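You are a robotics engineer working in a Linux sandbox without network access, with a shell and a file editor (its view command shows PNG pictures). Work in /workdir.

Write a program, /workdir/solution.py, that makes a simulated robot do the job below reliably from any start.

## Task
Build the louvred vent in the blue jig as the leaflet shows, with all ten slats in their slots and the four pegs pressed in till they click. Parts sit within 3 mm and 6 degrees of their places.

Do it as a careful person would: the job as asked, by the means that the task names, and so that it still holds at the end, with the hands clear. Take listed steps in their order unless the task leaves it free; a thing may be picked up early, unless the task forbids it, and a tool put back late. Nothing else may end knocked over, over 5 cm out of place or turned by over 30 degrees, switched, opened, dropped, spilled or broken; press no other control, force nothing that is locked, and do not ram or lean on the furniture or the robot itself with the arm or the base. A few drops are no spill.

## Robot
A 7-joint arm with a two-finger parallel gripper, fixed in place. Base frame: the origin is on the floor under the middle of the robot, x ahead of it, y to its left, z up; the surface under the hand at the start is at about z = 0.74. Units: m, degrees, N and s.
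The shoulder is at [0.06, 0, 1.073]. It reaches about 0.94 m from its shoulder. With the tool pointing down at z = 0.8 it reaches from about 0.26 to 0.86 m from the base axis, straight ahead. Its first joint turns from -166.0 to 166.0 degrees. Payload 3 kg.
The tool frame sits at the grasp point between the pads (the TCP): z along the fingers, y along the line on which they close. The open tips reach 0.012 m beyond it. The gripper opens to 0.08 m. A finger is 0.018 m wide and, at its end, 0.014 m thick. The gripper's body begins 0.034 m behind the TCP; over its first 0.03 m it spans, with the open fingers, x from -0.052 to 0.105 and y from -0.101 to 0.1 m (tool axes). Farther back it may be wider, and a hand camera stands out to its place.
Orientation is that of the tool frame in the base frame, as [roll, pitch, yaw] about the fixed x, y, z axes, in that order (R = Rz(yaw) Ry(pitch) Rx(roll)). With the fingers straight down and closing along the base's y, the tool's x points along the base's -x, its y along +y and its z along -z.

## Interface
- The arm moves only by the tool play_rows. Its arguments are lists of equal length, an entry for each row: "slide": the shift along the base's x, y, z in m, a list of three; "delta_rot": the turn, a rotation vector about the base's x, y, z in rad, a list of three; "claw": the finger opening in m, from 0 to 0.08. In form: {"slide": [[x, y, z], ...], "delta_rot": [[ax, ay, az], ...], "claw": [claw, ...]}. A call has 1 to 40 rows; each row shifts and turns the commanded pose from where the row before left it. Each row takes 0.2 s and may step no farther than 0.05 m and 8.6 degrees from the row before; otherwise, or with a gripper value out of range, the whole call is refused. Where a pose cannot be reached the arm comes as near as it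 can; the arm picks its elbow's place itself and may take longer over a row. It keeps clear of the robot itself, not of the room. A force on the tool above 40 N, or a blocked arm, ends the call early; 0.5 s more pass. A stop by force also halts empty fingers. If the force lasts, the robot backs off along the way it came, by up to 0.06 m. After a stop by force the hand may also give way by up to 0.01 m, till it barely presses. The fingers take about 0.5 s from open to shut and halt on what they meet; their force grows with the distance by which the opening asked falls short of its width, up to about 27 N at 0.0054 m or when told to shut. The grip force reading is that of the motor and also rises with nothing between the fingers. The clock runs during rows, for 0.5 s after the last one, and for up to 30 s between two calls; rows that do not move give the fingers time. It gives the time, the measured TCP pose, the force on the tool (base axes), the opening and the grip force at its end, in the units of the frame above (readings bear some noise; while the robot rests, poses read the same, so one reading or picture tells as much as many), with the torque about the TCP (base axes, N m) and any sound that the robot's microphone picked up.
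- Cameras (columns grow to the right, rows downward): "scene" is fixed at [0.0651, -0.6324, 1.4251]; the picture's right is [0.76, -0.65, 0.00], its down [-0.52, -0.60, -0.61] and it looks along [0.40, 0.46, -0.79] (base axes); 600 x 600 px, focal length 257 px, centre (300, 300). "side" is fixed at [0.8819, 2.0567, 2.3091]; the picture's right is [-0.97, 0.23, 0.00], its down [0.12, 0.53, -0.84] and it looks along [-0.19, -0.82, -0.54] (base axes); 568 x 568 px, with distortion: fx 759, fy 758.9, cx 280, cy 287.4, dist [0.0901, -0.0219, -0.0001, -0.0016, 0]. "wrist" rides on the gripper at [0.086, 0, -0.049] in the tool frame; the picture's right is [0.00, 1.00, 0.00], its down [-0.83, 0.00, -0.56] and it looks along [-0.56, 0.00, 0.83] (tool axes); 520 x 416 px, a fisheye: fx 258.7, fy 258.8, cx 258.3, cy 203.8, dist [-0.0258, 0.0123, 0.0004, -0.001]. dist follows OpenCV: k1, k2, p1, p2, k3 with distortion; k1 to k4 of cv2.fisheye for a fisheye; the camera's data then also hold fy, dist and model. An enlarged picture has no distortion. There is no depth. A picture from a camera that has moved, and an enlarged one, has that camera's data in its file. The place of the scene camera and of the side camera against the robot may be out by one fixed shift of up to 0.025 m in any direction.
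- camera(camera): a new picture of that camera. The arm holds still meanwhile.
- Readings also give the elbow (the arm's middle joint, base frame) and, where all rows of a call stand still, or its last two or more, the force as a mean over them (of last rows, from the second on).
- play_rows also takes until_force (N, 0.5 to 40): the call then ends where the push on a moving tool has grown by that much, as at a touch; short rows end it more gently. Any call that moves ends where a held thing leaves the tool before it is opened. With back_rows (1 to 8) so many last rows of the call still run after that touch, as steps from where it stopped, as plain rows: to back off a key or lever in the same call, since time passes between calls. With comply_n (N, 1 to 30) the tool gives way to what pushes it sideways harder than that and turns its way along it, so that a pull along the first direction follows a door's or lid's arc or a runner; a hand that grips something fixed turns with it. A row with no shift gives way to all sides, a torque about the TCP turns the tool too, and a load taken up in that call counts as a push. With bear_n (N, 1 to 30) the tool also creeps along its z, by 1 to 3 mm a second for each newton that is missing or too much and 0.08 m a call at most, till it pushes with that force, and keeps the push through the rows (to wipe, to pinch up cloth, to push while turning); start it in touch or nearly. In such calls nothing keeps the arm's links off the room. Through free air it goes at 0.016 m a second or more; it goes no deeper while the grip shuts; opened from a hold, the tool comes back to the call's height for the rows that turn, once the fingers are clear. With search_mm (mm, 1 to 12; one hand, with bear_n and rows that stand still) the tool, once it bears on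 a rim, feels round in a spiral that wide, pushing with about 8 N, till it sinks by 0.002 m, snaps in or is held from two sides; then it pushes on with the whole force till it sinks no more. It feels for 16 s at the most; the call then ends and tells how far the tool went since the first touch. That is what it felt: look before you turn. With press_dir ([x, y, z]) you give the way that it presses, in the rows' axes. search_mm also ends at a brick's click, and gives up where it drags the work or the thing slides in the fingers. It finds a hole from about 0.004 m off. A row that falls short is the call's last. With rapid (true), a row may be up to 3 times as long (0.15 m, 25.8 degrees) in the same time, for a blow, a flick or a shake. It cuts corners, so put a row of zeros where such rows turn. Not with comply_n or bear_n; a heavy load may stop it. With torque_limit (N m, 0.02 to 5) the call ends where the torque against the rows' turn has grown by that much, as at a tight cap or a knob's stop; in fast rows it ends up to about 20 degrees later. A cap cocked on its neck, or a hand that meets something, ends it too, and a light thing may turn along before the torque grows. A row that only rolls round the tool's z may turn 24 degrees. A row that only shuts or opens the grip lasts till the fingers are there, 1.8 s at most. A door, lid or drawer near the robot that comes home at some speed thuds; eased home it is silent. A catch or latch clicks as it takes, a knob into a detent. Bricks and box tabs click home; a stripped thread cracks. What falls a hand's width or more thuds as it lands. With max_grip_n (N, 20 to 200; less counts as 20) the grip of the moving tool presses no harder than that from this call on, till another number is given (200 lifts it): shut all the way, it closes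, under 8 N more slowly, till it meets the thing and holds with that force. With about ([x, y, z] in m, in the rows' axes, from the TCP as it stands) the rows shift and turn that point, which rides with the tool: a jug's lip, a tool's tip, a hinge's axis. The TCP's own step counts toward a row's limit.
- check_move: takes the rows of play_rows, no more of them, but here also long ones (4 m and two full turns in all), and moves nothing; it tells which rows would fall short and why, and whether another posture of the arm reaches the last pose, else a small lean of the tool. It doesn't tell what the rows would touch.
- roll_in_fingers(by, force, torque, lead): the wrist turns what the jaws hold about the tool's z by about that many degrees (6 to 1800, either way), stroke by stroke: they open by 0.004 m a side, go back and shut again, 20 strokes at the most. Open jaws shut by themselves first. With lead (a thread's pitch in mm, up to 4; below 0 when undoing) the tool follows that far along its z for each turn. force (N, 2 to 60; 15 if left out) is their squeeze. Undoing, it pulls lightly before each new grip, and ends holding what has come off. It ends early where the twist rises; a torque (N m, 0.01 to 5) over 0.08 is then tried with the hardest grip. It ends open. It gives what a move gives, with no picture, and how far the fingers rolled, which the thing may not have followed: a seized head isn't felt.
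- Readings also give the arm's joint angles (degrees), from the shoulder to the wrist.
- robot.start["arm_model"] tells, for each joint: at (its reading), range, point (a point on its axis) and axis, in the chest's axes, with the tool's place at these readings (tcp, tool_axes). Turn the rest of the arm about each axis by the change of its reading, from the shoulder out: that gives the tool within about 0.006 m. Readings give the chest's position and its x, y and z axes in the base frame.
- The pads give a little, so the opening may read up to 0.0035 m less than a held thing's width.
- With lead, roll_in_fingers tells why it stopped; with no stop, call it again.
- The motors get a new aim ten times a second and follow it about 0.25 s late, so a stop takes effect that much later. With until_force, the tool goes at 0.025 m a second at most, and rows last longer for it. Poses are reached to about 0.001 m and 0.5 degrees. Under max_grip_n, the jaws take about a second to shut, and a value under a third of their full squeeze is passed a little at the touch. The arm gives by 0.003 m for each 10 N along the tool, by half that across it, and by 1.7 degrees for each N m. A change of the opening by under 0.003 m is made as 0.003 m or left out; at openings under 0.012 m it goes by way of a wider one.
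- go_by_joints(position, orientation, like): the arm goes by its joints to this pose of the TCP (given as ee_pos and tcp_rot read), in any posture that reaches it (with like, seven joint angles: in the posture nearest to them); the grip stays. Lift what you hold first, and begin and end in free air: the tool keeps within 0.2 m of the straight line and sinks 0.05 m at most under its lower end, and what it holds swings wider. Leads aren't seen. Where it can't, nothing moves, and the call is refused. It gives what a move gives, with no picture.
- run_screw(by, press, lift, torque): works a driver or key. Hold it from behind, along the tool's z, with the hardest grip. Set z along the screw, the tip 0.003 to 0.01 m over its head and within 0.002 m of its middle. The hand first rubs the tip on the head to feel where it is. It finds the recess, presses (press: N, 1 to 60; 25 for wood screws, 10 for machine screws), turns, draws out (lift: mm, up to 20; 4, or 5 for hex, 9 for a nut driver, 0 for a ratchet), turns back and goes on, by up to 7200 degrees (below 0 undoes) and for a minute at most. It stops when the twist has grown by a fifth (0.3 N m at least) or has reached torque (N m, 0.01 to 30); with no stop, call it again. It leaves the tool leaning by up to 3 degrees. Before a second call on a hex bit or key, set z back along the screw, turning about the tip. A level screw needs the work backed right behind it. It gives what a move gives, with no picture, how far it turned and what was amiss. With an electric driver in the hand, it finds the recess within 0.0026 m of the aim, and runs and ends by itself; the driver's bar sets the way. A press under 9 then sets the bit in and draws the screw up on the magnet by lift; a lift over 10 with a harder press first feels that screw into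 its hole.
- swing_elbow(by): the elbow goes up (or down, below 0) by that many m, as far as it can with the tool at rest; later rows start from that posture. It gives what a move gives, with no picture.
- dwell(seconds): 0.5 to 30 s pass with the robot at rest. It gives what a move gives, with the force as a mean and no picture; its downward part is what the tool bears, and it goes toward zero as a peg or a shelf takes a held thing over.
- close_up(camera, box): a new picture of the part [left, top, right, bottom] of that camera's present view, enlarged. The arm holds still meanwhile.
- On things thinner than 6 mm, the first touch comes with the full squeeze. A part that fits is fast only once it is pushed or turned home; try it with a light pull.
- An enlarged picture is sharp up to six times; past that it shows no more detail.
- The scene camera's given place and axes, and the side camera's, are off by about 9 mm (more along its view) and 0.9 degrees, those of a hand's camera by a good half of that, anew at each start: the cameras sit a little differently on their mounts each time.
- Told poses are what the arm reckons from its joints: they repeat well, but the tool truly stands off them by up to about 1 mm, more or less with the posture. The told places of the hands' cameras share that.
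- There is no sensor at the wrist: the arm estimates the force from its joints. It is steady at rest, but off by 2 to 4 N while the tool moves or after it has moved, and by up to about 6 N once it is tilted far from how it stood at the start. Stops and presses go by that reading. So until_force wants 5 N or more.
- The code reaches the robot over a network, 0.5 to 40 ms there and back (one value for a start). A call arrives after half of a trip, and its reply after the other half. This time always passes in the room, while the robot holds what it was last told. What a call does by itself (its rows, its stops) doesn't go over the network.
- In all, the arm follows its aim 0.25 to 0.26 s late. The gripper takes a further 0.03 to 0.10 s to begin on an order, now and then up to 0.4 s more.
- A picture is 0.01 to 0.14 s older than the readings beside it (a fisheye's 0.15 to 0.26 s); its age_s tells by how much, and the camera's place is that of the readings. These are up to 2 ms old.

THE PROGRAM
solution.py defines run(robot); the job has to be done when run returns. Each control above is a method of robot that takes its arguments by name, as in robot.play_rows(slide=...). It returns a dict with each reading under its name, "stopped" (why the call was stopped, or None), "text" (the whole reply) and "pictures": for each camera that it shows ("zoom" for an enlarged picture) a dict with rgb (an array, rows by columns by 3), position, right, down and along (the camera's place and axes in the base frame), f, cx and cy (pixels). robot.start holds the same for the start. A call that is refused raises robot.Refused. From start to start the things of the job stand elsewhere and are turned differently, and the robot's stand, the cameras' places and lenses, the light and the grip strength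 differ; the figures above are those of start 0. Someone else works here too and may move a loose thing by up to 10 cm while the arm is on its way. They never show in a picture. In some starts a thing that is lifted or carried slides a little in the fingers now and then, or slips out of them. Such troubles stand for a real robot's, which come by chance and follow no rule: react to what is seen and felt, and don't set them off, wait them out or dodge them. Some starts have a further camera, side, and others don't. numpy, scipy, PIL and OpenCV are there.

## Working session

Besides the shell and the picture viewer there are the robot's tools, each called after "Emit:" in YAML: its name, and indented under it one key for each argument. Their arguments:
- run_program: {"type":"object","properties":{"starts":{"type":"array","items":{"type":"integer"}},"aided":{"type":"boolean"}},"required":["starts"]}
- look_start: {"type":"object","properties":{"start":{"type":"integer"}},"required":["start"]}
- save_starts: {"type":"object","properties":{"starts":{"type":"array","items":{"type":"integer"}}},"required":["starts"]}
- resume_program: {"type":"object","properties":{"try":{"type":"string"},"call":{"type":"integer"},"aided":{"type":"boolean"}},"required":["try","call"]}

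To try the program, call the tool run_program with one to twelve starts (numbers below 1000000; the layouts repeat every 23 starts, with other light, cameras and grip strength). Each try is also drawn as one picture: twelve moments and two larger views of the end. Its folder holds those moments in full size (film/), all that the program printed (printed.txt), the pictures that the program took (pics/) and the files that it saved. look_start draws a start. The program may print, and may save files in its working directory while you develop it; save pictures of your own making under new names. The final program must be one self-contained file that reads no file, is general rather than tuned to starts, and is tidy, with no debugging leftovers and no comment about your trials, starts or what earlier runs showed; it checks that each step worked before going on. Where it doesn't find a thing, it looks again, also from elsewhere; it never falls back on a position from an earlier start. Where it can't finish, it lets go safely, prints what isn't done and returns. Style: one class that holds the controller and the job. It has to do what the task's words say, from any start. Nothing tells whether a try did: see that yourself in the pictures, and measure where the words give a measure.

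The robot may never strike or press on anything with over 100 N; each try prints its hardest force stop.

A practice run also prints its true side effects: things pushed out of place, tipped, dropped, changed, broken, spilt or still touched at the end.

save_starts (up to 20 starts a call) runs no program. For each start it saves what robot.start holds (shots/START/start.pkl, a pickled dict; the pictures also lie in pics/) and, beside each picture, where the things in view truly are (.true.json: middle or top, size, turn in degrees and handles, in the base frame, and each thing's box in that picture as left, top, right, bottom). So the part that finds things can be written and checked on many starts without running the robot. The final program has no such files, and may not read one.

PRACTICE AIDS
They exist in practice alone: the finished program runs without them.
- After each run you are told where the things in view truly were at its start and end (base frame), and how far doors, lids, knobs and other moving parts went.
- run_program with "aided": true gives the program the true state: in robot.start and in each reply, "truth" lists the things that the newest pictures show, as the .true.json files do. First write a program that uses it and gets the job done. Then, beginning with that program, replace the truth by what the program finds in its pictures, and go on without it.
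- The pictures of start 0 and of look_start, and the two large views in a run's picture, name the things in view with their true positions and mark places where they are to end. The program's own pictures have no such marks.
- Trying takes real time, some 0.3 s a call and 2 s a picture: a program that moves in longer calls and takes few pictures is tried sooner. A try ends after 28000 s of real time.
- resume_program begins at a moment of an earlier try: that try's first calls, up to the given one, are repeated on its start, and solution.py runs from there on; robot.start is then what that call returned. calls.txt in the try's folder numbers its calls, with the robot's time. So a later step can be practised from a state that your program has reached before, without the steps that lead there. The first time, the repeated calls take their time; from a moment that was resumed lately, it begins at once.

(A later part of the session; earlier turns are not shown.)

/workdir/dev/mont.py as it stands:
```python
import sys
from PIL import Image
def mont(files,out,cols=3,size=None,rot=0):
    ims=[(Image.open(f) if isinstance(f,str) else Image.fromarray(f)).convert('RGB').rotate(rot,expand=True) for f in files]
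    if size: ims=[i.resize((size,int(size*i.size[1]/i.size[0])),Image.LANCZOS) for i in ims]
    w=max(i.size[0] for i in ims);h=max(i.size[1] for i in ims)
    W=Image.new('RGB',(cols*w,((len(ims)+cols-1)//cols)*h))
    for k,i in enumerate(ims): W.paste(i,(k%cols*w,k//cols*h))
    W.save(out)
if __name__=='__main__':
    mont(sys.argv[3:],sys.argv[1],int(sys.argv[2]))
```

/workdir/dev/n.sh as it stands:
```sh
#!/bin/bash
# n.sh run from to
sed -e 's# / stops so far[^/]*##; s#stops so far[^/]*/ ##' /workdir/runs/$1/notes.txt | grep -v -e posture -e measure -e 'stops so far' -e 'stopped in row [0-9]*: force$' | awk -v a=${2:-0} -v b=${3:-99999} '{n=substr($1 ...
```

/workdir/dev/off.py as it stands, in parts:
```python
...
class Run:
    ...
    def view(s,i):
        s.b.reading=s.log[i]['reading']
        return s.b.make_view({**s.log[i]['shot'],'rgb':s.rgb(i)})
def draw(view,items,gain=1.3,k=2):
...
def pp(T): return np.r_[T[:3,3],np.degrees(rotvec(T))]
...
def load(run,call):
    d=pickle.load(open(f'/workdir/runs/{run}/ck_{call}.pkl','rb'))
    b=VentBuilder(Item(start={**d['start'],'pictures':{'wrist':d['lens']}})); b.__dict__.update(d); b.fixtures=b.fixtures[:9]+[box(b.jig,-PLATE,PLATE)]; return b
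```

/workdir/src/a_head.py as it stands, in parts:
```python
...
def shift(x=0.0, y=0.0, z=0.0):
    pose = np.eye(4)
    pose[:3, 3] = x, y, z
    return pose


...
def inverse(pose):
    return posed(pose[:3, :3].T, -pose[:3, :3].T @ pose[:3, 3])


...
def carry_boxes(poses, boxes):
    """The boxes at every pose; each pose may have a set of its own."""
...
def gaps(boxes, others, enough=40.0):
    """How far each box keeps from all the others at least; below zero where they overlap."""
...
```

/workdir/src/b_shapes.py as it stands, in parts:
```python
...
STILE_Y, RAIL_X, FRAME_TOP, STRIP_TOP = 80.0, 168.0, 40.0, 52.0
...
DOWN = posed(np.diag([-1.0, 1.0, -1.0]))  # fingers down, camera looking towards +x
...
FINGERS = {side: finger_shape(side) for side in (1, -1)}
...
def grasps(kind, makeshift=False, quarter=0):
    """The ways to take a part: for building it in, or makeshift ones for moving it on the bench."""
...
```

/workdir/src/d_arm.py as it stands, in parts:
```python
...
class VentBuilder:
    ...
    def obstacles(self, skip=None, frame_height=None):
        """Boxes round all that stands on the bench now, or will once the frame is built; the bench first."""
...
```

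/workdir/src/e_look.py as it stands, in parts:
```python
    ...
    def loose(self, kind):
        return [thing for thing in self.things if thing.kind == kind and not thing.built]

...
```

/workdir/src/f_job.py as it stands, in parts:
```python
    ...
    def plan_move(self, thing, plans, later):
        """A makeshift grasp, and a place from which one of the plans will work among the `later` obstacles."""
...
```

```bash
cd /workdir; sed -n 245,270p src/f_job.py; cat src/d_arm.py
```

```text
            return self.move_aside(thing, [], self.obstacles(thing))
        note("roll over", thing.kind, quarter, plan.angle, plan.lift, pp(plan.grasp.pose)[0], plan.move and pp(inverse(self.jig) @ plan.move.target @ inverse(resting(thing.kind, quarter))))
        if plan.move:
            self.relocate(thing, plan.move)
        self.pick(thing, plan.grasp)
        self.follow([thing.home @ tipped(thing.kind, quarter, share * plan.angle, share * plan.lift)
                     @ inverse(thing.grip) for share in np.linspace(0, 1, 18)], rest=1)
        self.let_go(plan.grasp.opening, -self.aim[:3, 2])
        thing.pose = thing.home @ tipped(thing.kind, quarter, 90)
        self.review(thing)
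        return True

    def review(self, thing):
        """Finds anew how a thing lies that was let go loosely."""
        self.forget(thing)
        seen = self.inspect(thing.kind, thing.pose)
        if not seen:
            self.lose(thing, "does not lie where it was put")
        thing.pose, thing.fallen = seen.pose, seen.fallen
        self.things.append(thing)

    def rerack(self, slat):
        """Brings a fallen slat a step nearer to its rack, if it can: a flat one is first stood on end in it."""
        others = [other.pose for other in self.loose("slat") if other is not slat]
        targets = [berth @ turn("z", flip) for berth in self.berths for flip in FLIPS
                   if all(apart(berth, pose)[0] > 20 for pose in others)]
# ---------------------------------------------------------------- the robot

BENCH_GUESS = 740.0
BENCH_MIDDLE, BENCH_HALF = np.array([0, 70]), np.array([640, 300])  # in the jig's frame
SEARCH_MIDDLE, SEARCH_HALF = np.array([0, 110]), np.array([660, 360])
HOVER = 55.0
UP = np.array([0.0, 0.0, 1.0])
TRIES = np.vstack([(0, 0), ring(0, 0, 0, 1, 6)[:, :2], ring(0, 0, 0, 2, 10)[:, :2], (0, 0)])
SLAT_TRIES = 1.2 * np.array([(0, 0), (0, 1), (0, -1), (1, 0), (-1, 0), (0, 2), (0, -2), (0, 3), (0, -3)])
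SHOULDER = np.array([60.0, 0.0])
CAMERA_MOUNT = shift(86, 0, -49) @ turn("y", -34.175) @ turn("z", 90)


def line(start, end, step=25.0):
    """Poses on the straight way between two of the same attitude."""
    way = end[:3, 3] - start[:3, 3]
    count = int(np.ceil(np.linalg.norm(way) / step - 1e-3))
    return [shift(*way * (k + 1) / count) @ start for k in range(count)]


def raised(tool, height, radii=(0, np.inf)):
    """The pose, moved as far as it takes to be that high and within these distances of the shoulder."""
    out = tool[:2, 3] - SHOULDER
    return posed(tool[:3, :3], (*SHOULDER + unit(out) * np.clip(np.linalg.norm(out), *radii), max(tool[2, 3], height)))


def way_out(tool):
    """The steepest way up in the plane of the pads, for each mm of height."""
    way = UP - tool[2, 1] * tool[:3, 1]
    return way / way[2]


def heading_of(tool):
    """How far the tool is turned about the vertical, whatever its lean."""
    _, _, z, w = Rotation.from_matrix((tool @ DOWN)[:3, :3]).as_quat()
    return np.degrees(2 * np.arctan2(z, w))


class VentBuilder:
    """The controller and the job."""

    def __init__(self, robot):
        self.robot = robot
        self.start = self.reading = robot.start
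        self.lens = robot.start["pictures"]["wrist"]
        self.aim = self.tool
        self.opening = 80.0
        self.mount = CAMERA_MOUNT
        self.bench = BENCH_GUESS
        self.jig = None
        self.bench_hue = None
        self.things = []  # the loose things and the parts that are built in
        self.fixtures = []  # boxes
        self.lost = []
        self.berths = []  # where slats stood in the racks
        self.held = None
        self.snapped = False
        self.done = 0

    # ------------------------------------------------------------ kinematics

    @property
    def tool(self):
        attitude = Rotation.from_euler("xyz", self.reading["tcp_rot"], degrees=True)
        return posed(attitude.as_matrix(), 1000 * np.array(self.reading["ee_pos"]))

    @property
    def width(self):
        return 1000 * self.reading["gripper_width"]

    @property
    def joints(self):
        return np.array(self.reading["joint angles"], float)

    def arm_chain(self, joints):
        """The tool's poses, the Jacobians and the joints' places (m, rad) for rows of joint angles."""
        model = self.start["arm_model"]
        rotation = np.tile(np.array(self.start["chest axes"], float).T, (len(joints), 1, 1))
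        origin = np.tile(np.array(self.start["chest position"], float), (len(joints), 1))
        axes, points = [], []
        for k, (axis, point) in enumerate(zip(unit(np.array(model["axis"])), np.array(model["point"]))):
            axes.append(rotation @ axis)
            points.append(rotation @ point + origin)
            angles = np.radians(joints[:, k] - model["at"][k])
            rotation = rotation @ Rotation.from_rotvec(angles[:, None] * axis).as_matrix()
            origin = points[-1] - rotation @ point
        place = rotation @ np.array(model["tcp"]) + origin
        columns = [np.hstack([np.cross(axis, place - point), axis]) for axis, point in zip(axes, points)]
        return rotation @ np.array(model["tool_axes"]).T, place, np.stack(columns, -1), np.stack(points, 1)

    def postures(self, tools):
        """Elbow-up joint angles for tool poses, and the room (degrees) they leave to the limits."""
        tools = np.array(tools)
        low, high = np.array(self.start["arm_model"]["range"], float).T
        low[3:5], high[4] = (38, -125), 125  # clear of the arm's full stretch and of a wrist turned over
        joints = np.tile([0.0, 10, 0, 120, 0, 55, 0], (len(tools), 1))
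        joints[:, 0] = bearing([tools[:, 0, 3] - 60, tools[:, 1, 3]])
        middle = (low[6] + high[6]) / 2
        joints[:, 6] = middle + wrap(joints[:, 0] - [heading_of(tool) for tool in tools] - middle)
        for step in range(40):
            rotation, place, jacobian, _ = self.arm_chain(joints)
            error = np.hstack([tools[:, :3, 3] / 1000 - place,
                               Rotation.from_matrix(tools[:, :3, :3] @ rotation.transpose(0, 2, 1)).as_rotvec()])
            wish = 0.3 * ((low + 20 - joints).clip(0) - (joints - high + 20).clip(0))
            wish[:, 2] -= 0.1 * joints[:, 2]
            wish = np.radians(wish)[..., None] * (step < 32)
            back = jacobian.transpose(0, 2, 1)
            move = wish + back @ np.linalg.solve(jacobian @ back + 1e-4 * np.eye(6), error[..., None] - jacobian @ wish)
            move = np.degrees(move[..., 0])
            joints = (joints + move / np.maximum(1, np.abs(move).max(1, keepdims=True) / 20)).clip(low, high)
        room = np.minimum(joints - low, high - joints).min(1)
        return joints, np.where(np.abs(error).max(1) < 2e-3, room, -1.0)

    def obstacles(self, skip=None, frame_height=None):
        """Boxes round all that stands on the bench now, or will once the frame is built; the bench first."""
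        things = [thing for thing in self.things if thing is not skip and thing is not self.held]
        boxes = [box(shift(z=self.bench), (-2000, -2000, -400), (2000, 2000, 0)), *self.fixtures]
        if frame_height:
            things = [thing for thing in things if thing.kind in ("peg", "block", "rack", "leaflet")]
            boxes.append(box(self.jig, (-199, -96, 0), (199, 96, frame_height)))
        return boxes + [bounds(thing.kind, thing.pose) for thing in things]

    def assess(self, tools, hands=None, obstacles=None):
        """For each tool pose: the joints, their room, and the gap that arm, hand and load keep to things."""
        joints, room = self.postures(tools)
        if hands is None:
            load = [bounds(self.held.kind, self.held.grip)] if self.held else []
            hands = hand_boxes(round(self.held.width if load else self.opening)) + load
        points = 1000 * self.arm_chain(joints)[3]
        along = unit(points[:, 3] - points[:, 4])
        across = unit(np.cross(along, points[:, 6] - points[:, 4]))
        forearm = np.stack([along, across, np.cross(along, across), points[:, 4] + 125 * along,
                            np.tile((175, 75, 55), (len(joints), 1))], -1)
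        boxes = np.hstack([carry_boxes(tools, hands), forearm[:, None]])
        return joints, room, gaps(boxes, obstacles or self.obstacles()).min(1)

    def rate(self, pairs, obstacles, least_room=0.0, least_gap=0.3):
        """What it costs to come down to each (part's pose, grasp); infinite where it can't be done."""
        costs = np.full(len(pairs), np.inf)
        if not pairs:
            return costs
        tools = np.array([pose @ grasp.pose for pose, grasp in pairs])
        hands = np.array([grasp.boxes for _, grasp in pairs])
        fits = gaps(carry_boxes(tools, hands), obstacles, 1.0).min(1) > 0
        if fits.any():
            tools = np.vstack([tools[fits], shift(z=HOVER) @ tools[fits]])
            joints, room, gap = self.assess(tools, np.vstack([hands[fits]] * 2), obstacles)
            room, gap, wrist = np.reshape((room, gap, (70 - np.abs(joints[:, 4])).clip(max=0)), (3, 2, -1)).min(1)
            worth = room.clip(max=20) / 4 - 50 / (room.clip(0) + 1) + wrist / 3 + 2 * gap.clip(max=4) + gap / 10
            costs[fits] = np.where((room >= least_room) & (gap >= least_gap), -worth, np.inf)
        return costs

    # ------------------------------------------------------------ moving

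    def take_reading(self, reading):
        self.reading = reading
        self.snapped |= any(sound in reading["text"].partition("heard:")[2] for sound in ("snap", "click"))
        if self.held and self.width < max(2.0, self.held.width - 10):
            self.aim, lost, self.held = self.tool, self.held, None
            lost.pose = self.tool @ lost.grip
            self.lose(lost, "slipped out of the fingers")

    def follow(self, path, pace=35.0, spin=7.0, rest=0, **options):
        """Moves through the poses at `pace` mm and `spin` degrees a row; False if it ends early."""
        rows, last = [], self.aim
        for pose in path:
            distance, angle = apart(last, pose)
            count = int(max(1, np.ceil(distance / pace), np.ceil(angle / spin)))
            rows += [np.r_[(pose[:3, 3] - last[:3, 3]) / 1000, rotvec(pose @ inverse(last))] / count] * count
            last = pose
        rows = np.array(rows + [np.zeros(6)] * rest)
        for first in range(0, len(rows), 40):
            part = rows[first:first + 40]
            self.take_reading(self.robot.play_rows(slide=part[:, :3].tolist(), delta_rot=part[:, 3:].tolist(),
                                                   claw=[self.opening / 1000] * len(part), **options))
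            if self.reading["stopped"] or "out of reach" in self.reading["text"]:
                self.aim = self.tool
                return False
        self.aim = last
        return True

    def route(self, start, goal, goal_joints):
        """Poses on an arc round the robot, with the attitudes that an even turn of the joints gives."""
        change = goal_joints - self.joints
        count = int(max(apart(start, goal)[0] / 28, np.abs(change).max() / 7)) + 1
        shares = np.arange(1, count)[:, None] / count
        first, last = (np.r_[bearing(pose[:2, 3] - SHOULDER), np.linalg.norm(pose[:2, 3] - SHOULDER), pose[2, 3]]
                       for pose in (start, goal))
        places = [carry(shift(*SHOULDER, height) @ turn("z", angle), (radius, 0, 0))
                  for angle, radius, height in first + shares * (last - first)]
        attitudes = self.arm_chain(self.joints + shares * change)[0] if places else []
        return [*map(posed, attitudes, places), goal]

    def take_posture(self):
        """Brings back the elbow, which wanders as the arm follows rows, if the hand can swing freely."""
        if abs(self.joints[2]) > 80:
            self.follow([raised(self.aim, self.bench + 130), raised(self.aim, self.bench + 260, (400, 560))], pace=15)
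        for height in (0, 60, 130):
            goal = shift(z=height) @ self.aim
            (posture,), (room,) = self.postures([goal])
            if np.abs(posture - self.joints).max() < 25:
                return
            attitudes, places, *_ = self.arm_chain(np.linspace(self.joints, posture, 12))
            if room >= 0 and self.assess([*map(posed, attitudes, 1000 * places)])[2].min() > 35:
                note("posture", height, self.joints, posture)
                attitude = Rotation.from_matrix(goal[:3, :3]).as_euler("xyz", degrees=True)
                with suppress(self.robot.Refused):
                    self.take_reading(self.robot.go_by_joints(position=(goal[:3, 3] / 1000).tolist(),
                                                              orientation=attitude.tolist(), like=posture.tolist()))
                    self.aim = self.tool if self.reading["stopped"] else goal
                return

    def travel(self, goal):
        """Goes to the pose by the lowest way that is in reach and clear of everything."""
        self.take_posture()
        (_, joints), _, end_gaps = self.assess([self.aim, goal])
        best = -22, None
        for height, radius in ((0, 0), (130, 0), (130, 780), (190, 700), (260, 560), (400, 560), (190, 400)):
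            ends = [raised(end, self.bench + min(height, 130)) for end in (self.aim, goal)]
            tops = [raised(end, self.bench + height, (330, radius)) if radius else end for end in ends]
            path = [*line(self.aim, ends[0]), *line(ends[0], tops[0]), *self.route(*tops, joints),
                    *line(tops[1], ends[1]), *line(ends[1], goal)]
            _, room, gap = self.assess(path)
            places = np.array(path)[:, :3, 3]
            wanted = np.min([end_gap - 2 + 0.2 * np.linalg.norm(places - end[:3, 3], axis=1)
                             for end, end_gap in zip((self.aim, goal), end_gaps)], 0).clip(max=25)
            worth = min(0, (gap - wanted).min()) - 10 * (room.min() < 0)
            if worth > best[0] and (gap >= wanted.clip(max=3)).all():
                best = worth, path
            if worth == 0:
                break
        if best[0] < 0: note("   travel", best[0])
        arrived = best[1] is not None and self.follow(best[1], rest=5)
        if np.abs(joints - self.joints).max() > 25: note("   drift", self.joints.round(), joints.round())
        return arrived

    def go(self, goal):
        if not self.travel(goal):
            raise InterruptedError("the arm did not get where it was to go")

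    def settle(self, goal):
        """Works off most of what the arm falls short of the pose."""
        for _ in range(3):
            miss = goal[:3, 3] - self.tool[:3, 3]
            if not 0.3 < np.abs(miss).max() < 4:
                break
            self.follow([shift(*0.6 * miss) @ self.aim], rest=1)

    def glide(self, goal, **options):
        """A straight move that keeps the correction made so far."""
        return self.follow([posed(goal[:3, :3], self.aim[:3, 3] + goal[:3, 3] - self.tool[:3, 3])], **options)

    def rise(self, height, pace=12.0):
        self.follow([shift(z=height) @ self.aim], pace=pace, rest=1)

    def set_jaws(self, opening):
        self.opening = opening
        self.follow([], rest=4)
```

```bash
cd /workdir; bash dev/n.sh 041_start32 | grep -v drift | tail -50; ls runs/041_start32 runs/041_start32/pics | head -60
```

```text
[50] found near stile (0.58 0.43 0.31)
[50] found far stile (0.58 0.41 0.25)
[50] found strip (0.85 0.76)
[50] found rail (0.75 0.72)
[50] found slat (0.68 0.64 0.62 0.61 0.61 0.53 0.52 0.52 0.49 0.47)
[50] found block (0.72 0.68)
[50] found peg (0.55 0.53 0.5 0.43)
[50] 25
[51] CHECKPOINT prepared 51 t 119.8
[51] move aside peg (-146.73 144.1 -0.85 -1.73 83.99 1.92) (102.83 282.02 -0.85 20.23 82.24 -22.47)
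[53] pick peg 24 share 0.83 0.83 (-0.01 -0.19 -0.11 0.4 -0 -0.04) 24 (-9.45 0 7.99 -120.44 -0 133.77)
[58] SETBACK something is in the way at the peg
[59] CHECKPOINT setback 59 t 135.2
[82] still there? peg 0.54 0.21
[82] move aside peg (-146.73 144.1 -0.85 -1.73 83.99 1.92) (102.83 282.02 -0.85 20.23 82.24 -22.47)
[84] pick peg 35 share 0.85 0.85 (-0.04 -0.25 -0.34 0.41 -0 -0.04) 24 (-9.45 0 7.99 -120.44 -0 133.77)
[89] SETBACK something is in the way at the peg
[90] CHECKPOINT setback 90 t 195.9
[111] still there? near stile 0.59 0.1
[111] still there? peg 0.55 0.2
[111] move aside peg (-146.73 144.1 -0.85 -1.73 83.99 1.92) (102.83 282.02 -0.85 20.23 82.24 -22.47)
[113] pick peg 46 share 0.82 0.79 (-0.01 -0.12 -0.06 0.43 -0 -0.05) 24 (-9.45 0 7.99 -120.44 -0 133.77)
[118] SETBACK something is in the way at the peg
[119] CHECKPOINT setback 119 t 252.3
runs/041_start32:
calls.txt
ck_119.pkl
ck_51.pkl
ck_59.pkl
ck_90.pkl
film
film.png
log.pkl
notes.txt
pics
printed.txt
solution.py

runs/041_start32/pics:
000_scene.json
000_scene.png
000_side.json
000_side.png
000_wrist.json
000_wrist.png
001_zoom.json
001_zoom.png
003_zoom.json
003_zoom.png
006_zoom.json
006_zoom.png
010_zoom.json
010_zoom.png
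012_zoom.json
012_zoom.png
015_zoom.json
015_zoom.png
019_zoom.json
019_zoom.png
021_zoom.json
021_zoom.png
024_zoom.json
024_zoom.png
026_zoom.json
026_zoom.png
029_zoom.json
029_zoom.png
031_zoom.json
031_zoom.png
034_zoom.json
034_zoom.png
037_zoom.json
037_zoom.png
040_zoom.json
040_zoom.png
042_zoom.json
042_zoom.png
046_zoom.json
046_zoom.png
049_zoom.json
049_zoom.png
051_zoom.json
051_zoom.png
054_zoom.json
```

```bash
cd /workdir; cat dev/off.py; sed -n 52,60p runs/041_start32/calls.txt | cut -c1-250; ls runs/041_start32/pics | sed -n 60,80p
```

```text
import sys,glob,pickle,time,os,json
sys.path.insert(0,'/workdir/dev')
from mont import mont
exec(''.join(open(f).read() for f in sorted(glob.glob('/workdir/src/*.py'))))
np.set_printoptions(precision=2, suppress=True, linewidth=200)
class Run:
    def __init__(s,name):
        s.dir='/workdir/runs/'+name
        d=pickle.load(open(s.dir+'/log.pkl','rb')); s.d=d; s.log=d['log']; s.files=sorted(glob.glob(s.dir+'/pics/*_zoom.png'),key=lambda f:int(os.path.basename(f).split('_')[0]))
        st=dict(d['start']); st['pictures']=pickle.load(open('/workdir/shots/0/start.pkl','rb'))['pictures']
        s.b=VentBuilder(Item(start=st)); s.b.__dict__.update({k:v for k,v in d['state'].items() if v is not None})
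    def rgb(s,i): return cv2.imread(s.files[i])[...,::-1].copy()
    def view(s,i):
        s.b.reading=s.log[i]['reading']
        return s.b.make_view({**s.log[i]['shot'],'rgb':s.rgb(i)})
def draw(view,items,gain=1.3,k=2):
    im=cv2.resize(np.clip(view.image*gain,0,255).astype(np.uint8),None,fx=k,fy=k,interpolation=cv2.INTER_CUBIC)
    for shape,pose in items:
        shape=SHAPES.get(shape,shape) if isinstance(shape,str) else shape
        for outline,col in ((False,(0,255,255)),(True,(0,255,0))):
            if not outline and not len(shape.creases): continue
            for u in model_edges(view,shape,pose,outline)[1]:
                cv2.circle(im,tuple(int(v) for v in np.round(((u+.5)*k-.5)*16)),9*k,col,-1,cv2.LINE_AA,4)
    return im
def pp(T): return np.r_[T[:3,3],np.degrees(rotvec(T))]
def note(*a): print(*a)
def show(run,idx,cols=4,size=420,out='/tmp/a.png',over=True):
    r=run if isinstance(run,Run) else Run(run); ims=[]
    for i in idx:
        v=r.view(i); L=r.log[i]
        items=[(t.kind,t.pose) for t in L['things'] if t.kind not in('rack','leaflet')] if over else []
        im=draw(v,items,k=1); cv2.putText(im,str(i),(5,25),0,.8,(255,255,255),2); ims.append(im)
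    if out: mont(ims,out,cols,size)
    return ims
def load(run,call):
    d=pickle.load(open(f'/workdir/runs/{run}/ck_{call}.pkl','rb'))
    b=VentBuilder(Item(start={**d['start'],'pictures':{'wrist':d['lens']}})); b.__dict__.update(d); b.fixtures=b.fixtures[:9]+[box(b.jig,-PLATE,PLATE)]; return b
52 127.4 s play_rows
53 127.4 s close_up
54 129.4 s play_rows
55 130.4 s play_rows
56 131.3 s play_rows
57 132.3 s play_rows
58 134.4 s play_rows
59 135.2 s play_rows
60 137.5 s play_rows
083_zoom.png
086_zoom.json
086_zoom.png
088_zoom.json
088_zoom.png
092_zoom.json
092_zoom.png
094_zoom.json
094_zoom.png
096_zoom.json
096_zoom.png
099_zoom.json
099_zoom.png
101_zoom.json
101_zoom.png
103_zoom.json
103_zoom.png
106_zoom.json
106_zoom.png
116_zoom.json
116_zoom.png
```

```bash
cd /workdir; cat src/b_shapes.py
```

```text
# ---------------------------------------------------------------- models of the parts

JIG_THICKNESS = 8.8
PLATE = np.array([135, 64.4, 5])  # a corner of the raised middle of the jig
STILE_Y, RAIL_X, FRAME_TOP, STRIP_TOP = 80.0, 168.0, 40.0, 52.0
SLOT_LEAN = 40.0
SLOT_X = 28.0 * (np.arange(10) - 4.5)  # middles of the slots, half way up a stile
SLAT_HALF = np.array([74.5, 3.0, 18.0])
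RACK_PITCH, RACK_FLOOR, RACK_TOP = 32.65, 12.0, 22.0
PEG_PROFILE = ((-44, 2.5), (-38, 4.0), (0, 4.0)), ((0, 8.0), (12, 8.0), (16, 4.2))
FINGER_TIP = 12.0
FLIPS = (0, 180)
DOWN = posed(np.diag([-1.0, 1.0, -1.0]))  # fingers down, camera looking towards +x
PAD = shift(z=-3.4)  # the tool's place from the middle of its pads
SLIDES = [shift(x, 0, z) for x, z in product(np.arange(-8, 8.1, 0.4), np.arange(-2, 10, 0.4))]
PIVOTS = [shift(z=6 + z) @ turn("y", angle) @ shift(z=-6) for z, angle in product(np.arange(-4, 8, 0.5), range(-14, 15))]


def rectangle(x0, x1, y0, y1, z):
    return np.array([[x0, y0, z], [x1, y0, z], [x1, y1, z], [x0, y1, z]], float)


def cuboid(x0, x1, y0, y1, z0, z1):
    return np.vstack([rectangle(x0, x1, y0, y1, z0), rectangle(x0, x1, y0, y1, z1)])


def ring(x, y, z, radius, corners=16):
    angle = np.arange(corners) * 2 * np.pi / corners
    return np.c_[x + radius * np.cos(angle), y + radius * np.sin(angle), np.full(corners, z)]


def level(corners, z):
    return np.c_[np.array(corners, float), np.full(len(corners), z)]


def chain(corners, closed=True):
    corners = np.array(corners, float)
    return list(zip(corners, np.roll(corners, -1, 0)))[:None if closed else -1]


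def cage(bottom, top):
    return chain(bottom) + chain(top) + list(zip(bottom, top))


def beads(start, end, step):
    count = max(1, int(np.linalg.norm(end - start) / step))
    return start + (np.arange(count)[:, None] + 0.5) / count * (end - start)


def make_shape(colour, solids, creases=(), step=2.0):
    """A body made of convex solids. Its outline is told by colour, its creases by shade.

    `rims` holds points on the solids' edges, with the edge's direction and the normals of
    the two faces; `creases` holds points and directions.
    """
    planes, rims = [], []
    for corners in solids:
        hull = ConvexHull(corners)
        planes.append(np.unique(hull.equations.round(6), axis=0))
        for face, others in enumerate(hull.neighbors):
            for k, other in enumerate(others):
                normals = hull.equations[[face, other], :3]
                if face < other and normals[0] @ normals[1] < 0.9999:
                    a, b = corners[np.delete(hull.simplices[face], k)]
                    rims += [[point, unit(b - a), *normals] for point in beads(a, b, step)]
    lines = [[point, unit(b - a)] for a, b in creases for point in beads(a, b, step)]
    corners = np.vstack(solids)
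    low, high = corners.min(0), corners.max(0)
    casing = np.c_[np.vstack([np.eye(3), -np.eye(3)]), np.r_[-high, low]]
    return Item(colour=colour, solids=solids, planes=planes, casing=casing, corners=corners, low=low, high=high,
                rims=np.array(rims), creases=np.array(lines).reshape(-1, 2, 3))


def jig_shape():
    solids = [cuboid(-219.7, 219.7, -117.6, 117.6, -JIG_THICKNESS, 0)]
    creases = chain(solids[0][4:]) + chain(rectangle(-132.2, 132.2, -61.5, 61.5, 5))
    for mirror in ((1, 1, 1), (1, -1, 1), (-1, 1, 1), (-1, -1, 1)):
        for x0, x1, y0, y1 in ((100, 170, 95.6, 115), (198.9, 217.1, 65, 95)):
            foot = cuboid(x0, x1, y0, y1, 0, 9) * mirror
            top = rectangle(x0 + 2.8, x1 - 2.8, y0 + 2.8, y1 - 2.8, 14) * mirror
            solids.append(np.vstack([foot, top]))
            creases += chain(foot[:4]) + chain(top)
        creases += chain(ring(208.3, 29.9, 0.2, 4) * mirror)
    return make_shape("blue", solids, creases, step=4.0)


def stile_shape(side):
    """The near stile (side 1) has its slots towards +y; the far one is its mirror image."""
    slope = np.tan(np.radians(SLOT_LEAN))
    back = [(-150.55, -15), (150.55, -15), (153.9, 5), (-153.9, 5)]
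    solids = [cuboid(-198, 198, -15, 15, 0, 5.7), np.vstack([level(back, 0), level(back, 40)])]
    creases = chain(level(back[:2], 40), False)
    for end in ((1, 1, 1), (-1, 1, 1)):
        horn = [(180.45, 15), (198, 15), (198, -15), (185.45, -15)]
        socket = [(180.45, 15), (155.55, 15), (150.55, -15), (185.45, -15)]
        solids += [np.vstack([level(horn, 0), level(horn, 40)]) * end, cuboid(149, 198, -15, 15, 0, 19.9) * end]
        floor, top = level(socket, 19.9) * end, level(socket, 40) * end
        creases += chain(level(horn, 40) * end) + chain(floor) + list(zip(floor, top)) + [(top[1], top[2])]
        creases += chain(ring(RAIL_X, 0, 19.9, 4.4) * end)
    left = [(-155.55, 5.7), (-155.55, 40)]
    for x in [*SLOT_X, None]:
        right = [(155.55, 5.7), (155.55, 40)] if x is None else \
            [(x - 4.7 - 14.3 * slope, 5.7), (x - 4.7 + 17 * slope, 37), (x + 10.6, 40)]
        solids.append(np.array([(p, y, z) for p, z in left + right for y in (4.5, 15)]))
        creases += chain([(left[-1][0], 15, 40), (right[-1][0], 15, 40)], False)
        if x is not None:
            creases += chain([(x + 10.6, 15, 40), (x + 10.6, 5, 40), (x + 19, 5, 40)], False)
            left = [(x + 4.7 - 14.3 * slope, 5.7), (x + 4.7 + 17.5 * slope, 37.5), (x + 22.8, 40)]
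            for wall in (left, right):
                creases += chain([(p, 15, z) for p, z in wall[:2]], False)
    mirror = np.array([1, side, 1])
    return make_shape("orange", [s * mirror for s in solids], [(a * mirror, b * mirror) for a, b in creases])


def rail_shape():
    body = cuboid(-64.8, 64.8, -18, 18, 2, 39.7)
    solids = [np.vstack([body, rectangle(-63, 63, -16, 16, 0)])]
    creases = chain(body[4:])[::2] + list(zip(body[:4], body[4:]))
    for end in (1, -1):
        tail = [(64.8 * end, 12), (95 * end, 16.95), (95 * end, -16.95), (64.8 * end, -12)]
        solids.append(np.vstack([level(tail, 21), level(tail, 39.7)]))
        creases += chain(level(tail, 39.7), False) + chain(ring(STILE_Y * end, 0, 39.7, 4.35))
    return make_shape("orange", solids, creases)


def drilled_shape(colour, length, width, height, hole_x):
    body = cuboid(-length / 2, length / 2, -width / 2, width / 2, 0, height)
    holes = chain(ring(hole_x, 0, height, 4.5)) + chain(ring(-hole_x, 0, height, 4.5))
    return make_shape(colour, [body], chain(body[4:]) + holes)


def slat_shape():
    x, y, z = SLAT_HALF
    body, edges = cuboid(-x, x, -y, y, 2 - z, z - 2), cuboid(1 - x, x - 1, -1.5, 1.5, -z, z)
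    ends = [(edges[k], edges[k + step]) for k, step in ((0, 3), (1, 1), (4, 3), (5, 1))]
    return make_shape("straw", [np.vstack([body, edges])], ends + list(zip(body, edges)), step=0.7)


def peg_shape():
    """Stands on its point, with the origin under its head."""
    return make_shape("brown", [np.vstack([ring(0, 0, z, r, 24) for z, r in part]) for part in PEG_PROFILE], step=1.0)


def finger_shape(side):
    """One finger, with its pad's face at y = 0."""
    pad = cuboid(-10, 10, -0.5, 15, -11, 13)
    shank = np.vstack([rectangle(-10, 10, 6, 17, -8), rectangle(-12, 12, 15, 28, -27)])
    return make_shape(None, [s * (1, side, 1) for s in (pad, shank, cuboid(-12, 12, 3, 28, -45, -24))], step=6.0)


@cache
def hand_boxes(opening, width=80):
    """The hand, its camera and the wrist, in the tool's frame, with the fingers' way as they shut to `width`."""
    parts = [((-21, -93, -45), (21, 93, -34)), ((-21, -101, -100), (21, 101, -41)), ((-32, -70, -100), (32, 70, -62)),
             ((-52, -16, -84), (0, 16, -42)), ((66, -16, -85), (106, 16, -40)), ((0, -9, -100), (106, 9, -62)),
             ((-60, -85, -150), (60, 85, -100)), ((-50, -50, -265), (50, 50, -150))]
    for side in (1, -1):
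        parts += [((-x, side * min(opening, width) / 2, top), (x, side * (opening / 2 + thickness), tip))
                  for x, thickness, top, tip in ((9, 14, -6, 12), (10, 20, -14, -6), (11, 27, -34, -14))]
    return [box(np.eye(4), *part) for part in parts]


def bounds(kind, pose):
    return box(pose, SHAPES[kind].low, SHAPES[kind].high)


SHAPES = {"jig": jig_shape(), "near stile": stile_shape(1), "far stile": stile_shape(-1), "rail": rail_shape(),
          "strip": drilled_shape("orange", 396, 30, 12, RAIL_X), "block": drilled_shape("tan", 84, 40, 36, 22),
          "rack": make_shape(None, [cuboid(-56, 56, -86, 86, 0, RACK_TOP)]), "slat": slat_shape(), "peg": peg_shape(),
          "leaflet": make_shape("white", [cuboid(-225, 225, -4, 150, 0, 345)])}
FINGERS = {side: finger_shape(side) for side in (1, -1)}
PALM = make_shape(None, [cuboid(-22, 22, -101, 101, -100, -33)], step=50.0)
STOCK = {"near stile": 1, "far stile": 1, "strip": 2, "rail": 2, "slat": 10, "block": 2, "peg": 4}


@cache
def resting(kind, quarter=0):
    """How the part lies on the bench, rolled by so many quarter turns about its length."""
    if kind == "peg":
        return shift(14, 0, 7.95) @ turn("y", 84)
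    corners = carry(turn("x", 90 * quarter), SHAPES[kind].corners)
    low, high = corners.min(0), corners.max(0)
    floor = RACK_FLOOR if kind == "slat" and not quarter else 0
    return shift(0, -(low[1] + high[1]) / 2, floor - low[2]) @ turn("x", 90 * quarter)


def quarter_of(kind, pose):
    return 0 if kind == "peg" else round(bearing(pose[2, 2:0:-1]) / 90) % 4


def rolled(kind, angle, flip=0):
    """A roll about the part's length and a turn end for end, both through its middle."""
    middle = (SHAPES[kind].low + SHAPES[kind].high) / 2
    return about(middle, turn("x", angle) @ turn("y", flip))


def new_thing(kind, pose, fallen=False, inspected=False):
    return Item(kind=kind, pose=pose, built=False, fallen=fallen, inspected=inspected)


def stands(thing):
    """Whether it is a peg that stands in a hole."""
    return thing.kind == "peg" and thing.pose[2, 2] > 0.9


def level_peg(pose):
    """The same peg, rolled about its axis as it is at rest."""
    across = unit(np.cross([0, 0, 1], pose[:3, 2]))
    return posed(np.c_[np.cross(across, pose[:3, 2]), across, pose[:3, 2]], pose[:3, 3])


# ---------------------------------------------------------------- grasps


def make_grasp(pose, width, opening, cost, lifts=True):
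    """`pose` is the tool's in the part's frame; `shut` is the grasp that it becomes if the part swings."""
    return Item(pose=pose, width=width, opening=round(opening), cost=cost, lifts=lifts, shut=None,
                boxes=np.array(hand_boxes(round(opening), round(width)) + hand_boxes(0)[:1]))


def bar_grasp(kind, quarter, x, overlap, spare, flip, pitch, roll=0):
    """Across a long part, `x` from its middle, with the tips `overlap` past its top edge."""
    _, half, top = carry(resting(kind, quarter), SHAPES[kind].corners).max(0)
    side, lean = np.sign(roll), np.radians(abs(roll))
    width = (2 * half + overlap * np.sin(lean)) / np.cos(lean)
    pose = inverse(resting(kind, quarter)) @ shift(x, 0, top) @ turn("z", flip) @ DOWN @ shift(0, -side * half) \
        @ turn("x", roll) @ shift(0, side * width / 2, overlap - FINGER_TIP) @ turn("y", pitch)
    cost = abs(x) / 3 + abs(pitch) / 4 + abs(roll) - 3 * min(overlap, 14) - overlap / 8 - spare / 4
    return make_grasp(pose, width, width + spare, cost, lifts=abs(x) < 70)


def peg_grasp(along, depth, spare, heading, pitch, skew=0, aside=0, tilt=6):
    """From above a lying peg, `along` its axis, with the tips `depth` below that.

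    A grasp across the shaft may begin skewed: the shaft then swings into line with the pads.
    """
    width = 60 if heading % 180 else 16 if along > 0 else 8
    lean, slant = np.radians(np.abs([pitch, skew]))
    pose = shift(0, aside, along) @ turn("y", tilt - 90) @ shift(z=8.6 * np.cos(lean) + 9 * np.sin(lean) - depth) \
        @ turn("z", heading + skew) @ DOWN @ turn("y", pitch) @ PAD
    cost = 4 * abs(width - 16) ** 0.5 + abs(along - 7) / 3 + abs(aside) - depth + abs(pitch) / 4 + abs(skew) + 40 / spare
    grasp = make_grasp(pose, width, width / np.cos(slant) + 18 * np.tan(slant) + spare, cost)
    if skew:
        grasp.shut = peg_grasp(along, depth, spare, heading, pitch)
        grasp.boxes[-1] = box(inverse(grasp.shut.pose), (-3, -12, -46), (-2, 12, 20))
    return grasp


def peg_grasps(makeshift):
    if not makeshift:  # half of the quarter turn that sets it upright is made before the fingers shut
        return [make_grasp(shift(-4.5, 0, 7) @ DOWN @ turn("y", -lean) @ PAD, 16, 16 + spare,
                           abs(lean - 50) / 2 - spare / 4) for lean, spare in product((44, 50, 56), (14, 7))]
    pitches = (0, -15, 15, 30, 45)
    by_head = product((7, 12), (6.5, 4, 2.5), (14, 8, 5), FLIPS, pitches)
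    by_shaft = product((-12, -20, -28), (4, 2.5), (12, 6), FLIPS, pitches, (0, 25, -25, 50, -50))
    by_ends = product([-14], (5.5, 4.5), (12, 6), (90, -90), pitches, [0], (0, 5, -5), (6, -2))
    return [peg_grasp(*way) for way in (*by_head, *by_shaft, *by_ends)]


def bar_grasps(kind, quarter, *choices):
    """The grasps made of the choices, less those in which the hand meets the part."""
    ways = [bar_grasp(kind, quarter, *way) for way in product(*choices)]
    hands = carry_boxes([way.pose for way in ways], [hand_boxes(way.opening) for way in ways])
    return [way for way, gap in zip(ways, gaps(hands, [bounds(kind, np.eye(4))]).min(1)) if gap > 1.5]


def end_grasps(quarter):
    """Grasps at the ends of a flat or upright slat, with which it can be stood on end or laid down."""
    _, half, top = carry(resting("slat", quarter), SHAPES["slat"].corners).max(0)
    tips, ways = 1.3 if quarter else top - 18, []
    for roll, flip, lean, spare in product(FLIPS, FLIPS, (0, 15, 30, 45), (14, 7)):
        height = tips + 8.6 * np.cos(np.radians(lean)) + 9 * np.sin(np.radians(lean))
        pose = inverse(resting("slat", quarter)) @ turn("z", flip) @ shift(55, 0, height) @ DOWN @ turn("y", lean) @ PAD
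        ways.append(make_grasp(turn("x", roll) @ pose, 2 * half, 2 * half + spare, -lean / 10 - spare / 4))
    return ways


def tipped(kind, quarter, angle, lift=0):
    """The move, in its own frame, by which a long part is tipped over an edge towards standing upright."""
    rest, side = resting(kind, quarter), -1 if quarter == 3 else 1
    edge = (0, side * carry(rest, SHAPES[kind].corners)[:, 1].max(), 0)
    return inverse(rest) @ shift(z=lift) @ about(edge, turn("x", -side * angle)) @ rest


def tippings(kind, quarter):
    """Sets of grasps with which a long part can be tipped past its balance, each with its angle and lift.

    The hand can't roll far near the bench, so it takes the part aslant, leaning the other way.
    A stile on its side can be taken by a horn, with one finger in the socket.
    """
    rest, side = resting(kind, quarter), -1 if quarter == 3 else 1
    if "stile" in kind and quarter != 2:
        poses = [(shift(189.7 * end, 13 * side, 38) @ turn("x", -side * lean) @ turn("z", heading) @ DOWN, lean)
                 for end, heading, lean in product((1, -1), (90, -90), (33, 40, 50, 57))]
        yield [make_grasp(pose, 16, 27, abs(lean - 45) / 2) for pose, lean in poses], 80, 1
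    _, half, top = carry(rest, SHAPES[kind].corners).max(0)
    for lift, reach in ((5, 0.7), (10, 0.4), (16, 0.2)):
        places = [x for x in (0, 25, -25, 50, -50, 90, -90, 135, -135) if abs(x) < reach * SHAPES[kind].high[0]]
        ways = bar_grasps(kind, quarter, places, [3.5], [6], FLIPS, [0], (24, -24))
        yield [way for way in ways if side * (rest @ way.pose)[1, 2] > 0], min(66, bearing((top, 2 * half)) + 25), lift


def pressers(kind, quarter):
    """Ways to drag a flat part along under the tips of the shut fingers."""
    rest = resting(kind, quarter)
    top = inverse(rest) @ shift(z=carry(rest, SHAPES[kind].corners)[:, 2].max() + FINGER_TIP)
    return [make_grasp(top @ turn("z", angle) @ DOWN, 0, 0, 60, lifts=False) for angle in range(0, 360, 90)]


@cache
def grasps(kind, makeshift=False, quarter=0):
    """The ways to take a part: for building it in, or makeshift ones for moving it on the bench."""
    if kind == "peg":
        return peg_grasps(makeshift)
    if kind == "slat" and makeshift:
        overlaps = (9, 5) if quarter else (12, 7)
        ways = bar_grasps(kind, quarter, (0, 30, -30, 60, -60), overlaps, (11, 6), FLIPS, (0, 20), (0, 15, -15, 28, -28))
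        return ways + (pressers(kind, quarter) if quarter else [])
    if kind == "slat":
        return bar_grasps(kind, 0, [0], [12], [11], FLIPS, (0, 15, 30))
    overlaps = (9, 6.5, 2.6) if kind == "strip" else (22, 14)
    if not makeshift:
        return bar_grasps(kind, 0, (0, 20, -20, 40, -40), overlaps, (16, 6), FLIPS, (0, 12, 24, 32))
    places = (0, 40, -40) if kind == "rail" else (0, 40, -40, 90, -90, 135, -135)
    overlap, spare, rolls = (2.5, 4, (7, -7)) if kind == "strip" else (6, 10, (12, -12, 21, -21, 29, -29))
    return (bar_grasps(kind, quarter, places, overlaps, (16, 6), FLIPS, (0, 24))
            + bar_grasps(kind, quarter, places, [overlap], [spare], FLIPS, (0, 16, 32), rolls)
            + (pressers(kind, 0) if (kind, quarter) == ("strip", 0) else []))
```

```bash
cd /workdir; cat > /tmp/t.py <<'E'
exec(open('/workdir/dev/off.py').read())
r=Run('041_start32'); b=load('041_start32',51)
ims=[]
for i in (24,):
    v=r.view(i); L=r.log[i]
    items=[(t.kind,t.pose) for t in L['things'] if t.kind not in('rack','leaflet')]+[('jig',b.jig)]
    peg=min(b.loose('peg'),key=lambda t:np.linalg.norm((inverse(b.jig)@t.pose)[:2,3]-(-147,144)))
    later=b.obstacles(peg,STRIP_TOP); plans=[Item(grasp=way,cost=way.cost) for way in grasps('peg')]
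    p=b.plan_move(peg,plans,later); T=peg.pose@p.grasp.pose
    print(pp(inverse(b.jig)@T@DOWN), p.grasp.opening, p.grasp.width)
    for t in b.things: print(t.kind, pp(inverse(b.jig)@t.pose)) if t.kind in('strip','peg') else 0
    ob=b.obstacles(peg)
    for k,o in enumerate(ob):
        g=gaps(carry_boxes([T],[p.grasp.boxes]),[o]); 
        if g.min()<8: print(k,g.argmin(),g.min())
    items+=[(FINGERS[s],T@shift(0,s*p.grasp.opening/2)) for s in (1,-1)]
    ims+= [draw(v,items,k=1),draw(v,[],k=1)]
mont(ims,'/tmp/a.png',2,700)
E
python3 /tmp/t.py; ls runs/041_start32/film; grep -a -n -A3 -i 'stopped' runs/041_start32/notes.txt | head -20 | cut -c1-400
```

```text
[-139.78  144.38    9.38   -0.     -0.   -177.64] 24 16
strip [  3.41 188.37  -8.8    0.    -0.    -0.38]
strip [ -18.68 -140.14   -8.8    -0.     -0.    178.79]
peg [-394.44  202.23   -0.85   89.24   45.15  -99.11]
peg [ 312.4    46.55   -0.85 -106.64   24.06  118.44]
peg [-146.73  144.1    -0.85   -1.73   83.99    1.92]
peg [ 63.6  242.77  -0.85  15.63  82.95 -17.36]
0 8 6.2268324832349435
1 8 0.4331969659210273
6 9 1.381418044972154
14 11 3.5487971433683185
00_0s.png
01_22s.png
02_34s.png
03_55s.png
04_67s.png
05_93s.png
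06_120s.png
07_144s.png
08_162s.png
09_198s.png
10_226s.png
11_257s.png
27:[89]       > stopped in row 8: force
28-[89] SETBACK something is in the way at the peg
29-[90] CHECKPOINT setback 90 t 195.9
30-[111] still there? near stile 0.59 0.1
--
34:[118]       > stopped in row 8: force
35-[118] SETBACK something is in the way at the peg
36-[119] CHECKPOINT setback 119 t 252.3
```

View /tmp/a.png

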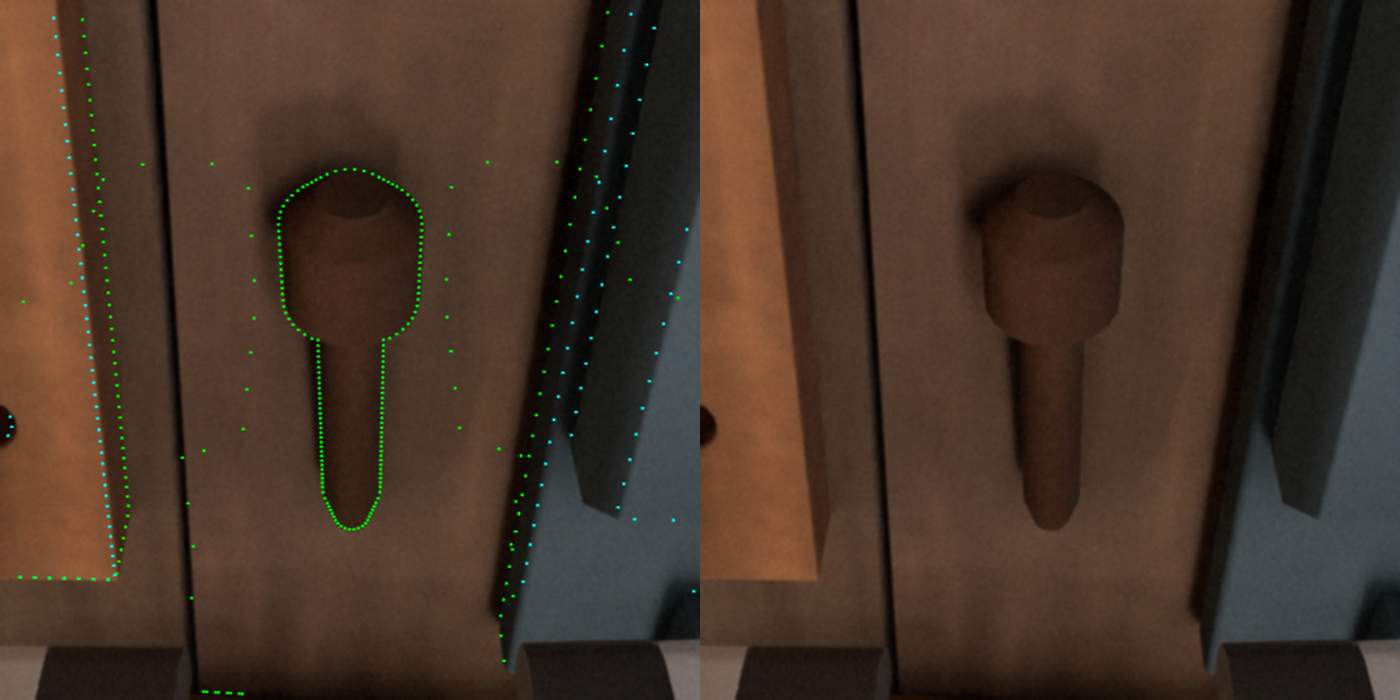

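```bash
cd /workdir; for s in 34 35; do echo == $s; grep -a -e DROP -e SETB -e inspect -e rerack -e 'roll over' -e 'move aside' runs/041_start$s/notes.txt | cut -c1-150; done
```

```text
== 34
[50] move aside peg (420.74 228.8 -0.85 22.07 81.9 -24.52) (241.74 270.28 -0.85 43.78 75.57 -48.62)
[62] SETBACK the peg was not caught by the fingers
[91] inspect peg 35 0.72 (413.62 262.09 -1.89 13.64 83.44 -19.11) 0 from (413.16 261.21 -0.85 14.65 83.08 -16.27)
[91] move aside peg (-348.2 189.36 -0.85 -110.5 18.18 122.72) (-321.22 187.62 -0.85 -8.29 83.71 9.21)
[121] inspect peg 42 0.84 (-321.75 188.12 -0.82 -11.74 83.41 4.07) 0 from (-322.42 187.27 -0.81 -7.8 83.74 8.66)
[121] move aside peg (-393.25 84.37 -0.85 16.13 82.88 -17.91) (-462.24 91.28 -0.85 59.28 68.17 -65.84)
[149] move aside peg (261.35 -37.76 -1.99 65.96 60.86 -76.81) None
[149] move aside peg (413.62 262.09 -1.31 15.37 83.01 -17.16) None
[181] move aside peg (261.35 -37.76 -1.99 65.96 60.86 -76.81) (288.45 -36.84 -0.85 46.98 74.26 -52.18)
[204] move aside peg (413.62 262.09 -1.31 15.37 83.01 -17.16) None
[239] move aside peg (413.62 262.09 -1.31 15.37 83.01 -17.16) None
[265] move aside peg (413.62 262.09 -1.31 15.37 83.01 -17.16) None
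[424] DROP slat 2 4
[426] SETBACK the slat slipped out of the fingers
[455] inspect slat 114 0.77 (408.73 -87.16 19.51 0.33 -1.4 174.78) 0 from (404 -86 21.2 0 0 175.03)
[587] move aside peg (413.62 262.09 -1.31 15.37 83.01 -17.16) None
[621] move aside peg (413.62 262.09 -1.31 15.37 83.01 -17.16) None
[739] DROP peg 6 40
[741] SETBACK the peg slipped out of the fingers
[772] inspect peg 176 0.95 (-423.11 71.54 0.16 -68.97 56.35 59.88) 0 from (-424 72 -0.85 -64.84 64.84 72.01)
[772] move aside peg (-423.11 71.55 -0.65 -63.42 65.8 70.42) (-437.61 58.05 -0.85 -119.41 2.15 132.62)
[805] inspect peg 183 0.84 (-438.15 57.91 -0.17 119.43 -4.65 -133.02) 0 from (-437.6 57.89 -0.63 -119.74 1.47 132.98)
[881] move aside peg (413.62 262.09 -1.31 15.37 83.01 -17.16) None
[881] SETBACK no peg can be taken
[904] move aside peg (413.62 262.09 -1.31 15.37 83.01 -17.16) None
[904] SETBACK no peg can be taken
[926] move aside peg (413.62 262.09 -1.31 15.37 83.01 -17.16) None
[926] SETBACK no peg can be taken
== 35
[52] move aside peg (89.71 305.92 -0.85 44.68 75.22 -49.62) (94.96 310.91 -0.85 22.99 81.72 -25.53)
[75] move aside peg (320.19 192.08 -0.85 -39.69 77.11 44.08) (314.81 202.96 -0.85 -100.62 32.23 111.75)
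[103] move aside peg (-156.09 -129.41 1.22 23.53 96.63 -20.16) (62.52 252.36 4.15 20.02 82.28 -22.23)
[128] move aside strip (10.23 -179.09 -8.8 0 -0 3.18) (10.23 -179.09 -8.8 0 0 3.18)
[196] move aside strip (9.1 -179.58 -8.8 0 -0 3.2) (43.74 -159.58 -8.8 -0 -0 3.2)
[237] DROP near stile 10 40
[239] SETBACK the near stile slipped out of the fingers
[271] inspect near stile 70 0.83 (-278.05 39.3 7.16 60.62 -83.14 -81.17) 1 from (-315.06 52.06 6.2 76.73 56.12 56.12)
[271] roll over near stile 1 80 1 -189.7 (-280 0 -8.8 0 -0 -90)
[322] inspect near stile 81 0.78 (-242.82 0.12 -8.75 -0.07 -0.07 -89.32) 0 from (-245.88 0.62 -8.8 0 -0 -89.98)
[368] DROP rail 8 30
[370] SETBACK the rail slipped out of the fingers
[400] inspect rail 103 0.95 (-343.44 66.7 -8.62 -0 0.04 4.74) 0 from (-344 66 -8.8 -0 -0 4.66)
[435] DROP rail 4 25
[437] SETBACK the rail slipped out of the fingers
[467] inspect rail 122 0.95 (361.12 39.11 -9.02 0 -0.85 169.67) 0 from (360 38 -8.8 0 0 167.88)
[527] SETBACK the slat is not in its slot
[556] inspect slat 145 0.68 (-95.23 17.81 28.93 82.95 58.77 78.45) 1 from (-94 18 42.2 69.95 68.24 68.24)
[556] rerack 32 (-419.63 -48.27 77.7 -17.04 -88.82 -17.04)
[588] inspect slat 151 0.7 (-416.66 -40.91 76.78 -22.43 -87.45 -12.02) 3 from (-419.96 -48.48 77.79 -17.21 -88.9 -16.9)
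[588] rerack 12 (-419.63 -48.27 21.2 33.91 176.78 0)
[700] SETBACK the slat did not go into its place
[837] inspect slat 168 0.79 (-405.2 34.11 18.6 67.64 56.41 34.88) 1 from (-406 32 18.2 81.21 46 46)
[844] inspect slat 171 0.62 (-458.87 -89.03 20.28 -2.86 -11.43 155.59) 0 from (-456 -90 21.2 0 -0 156.92)
[850] inspect slat 174 0.62 (-481.02 -43.22 20.61 -2.82 -11.19 155.56) 0 from (-480 -44 21.2 0 -0 156.92)
[857] inspect slat 177 0.61 (-470.68 -115.02 20.49 1.02 5.41 155.65) 0 from (-472 -114 21.2 0 -0 156.92)
[863] inspect slat 180 0.68 (-432.96 -28.06 20.3 -2.89 -12.95 155.32) 0 from (-430 -30 21.2 0 -0 156.92)
[863] rerack 32 (-419.63 -48.27 77.7 17.04 88.82 -17.04)
[963] SETBACK the slat did not go into its place
```

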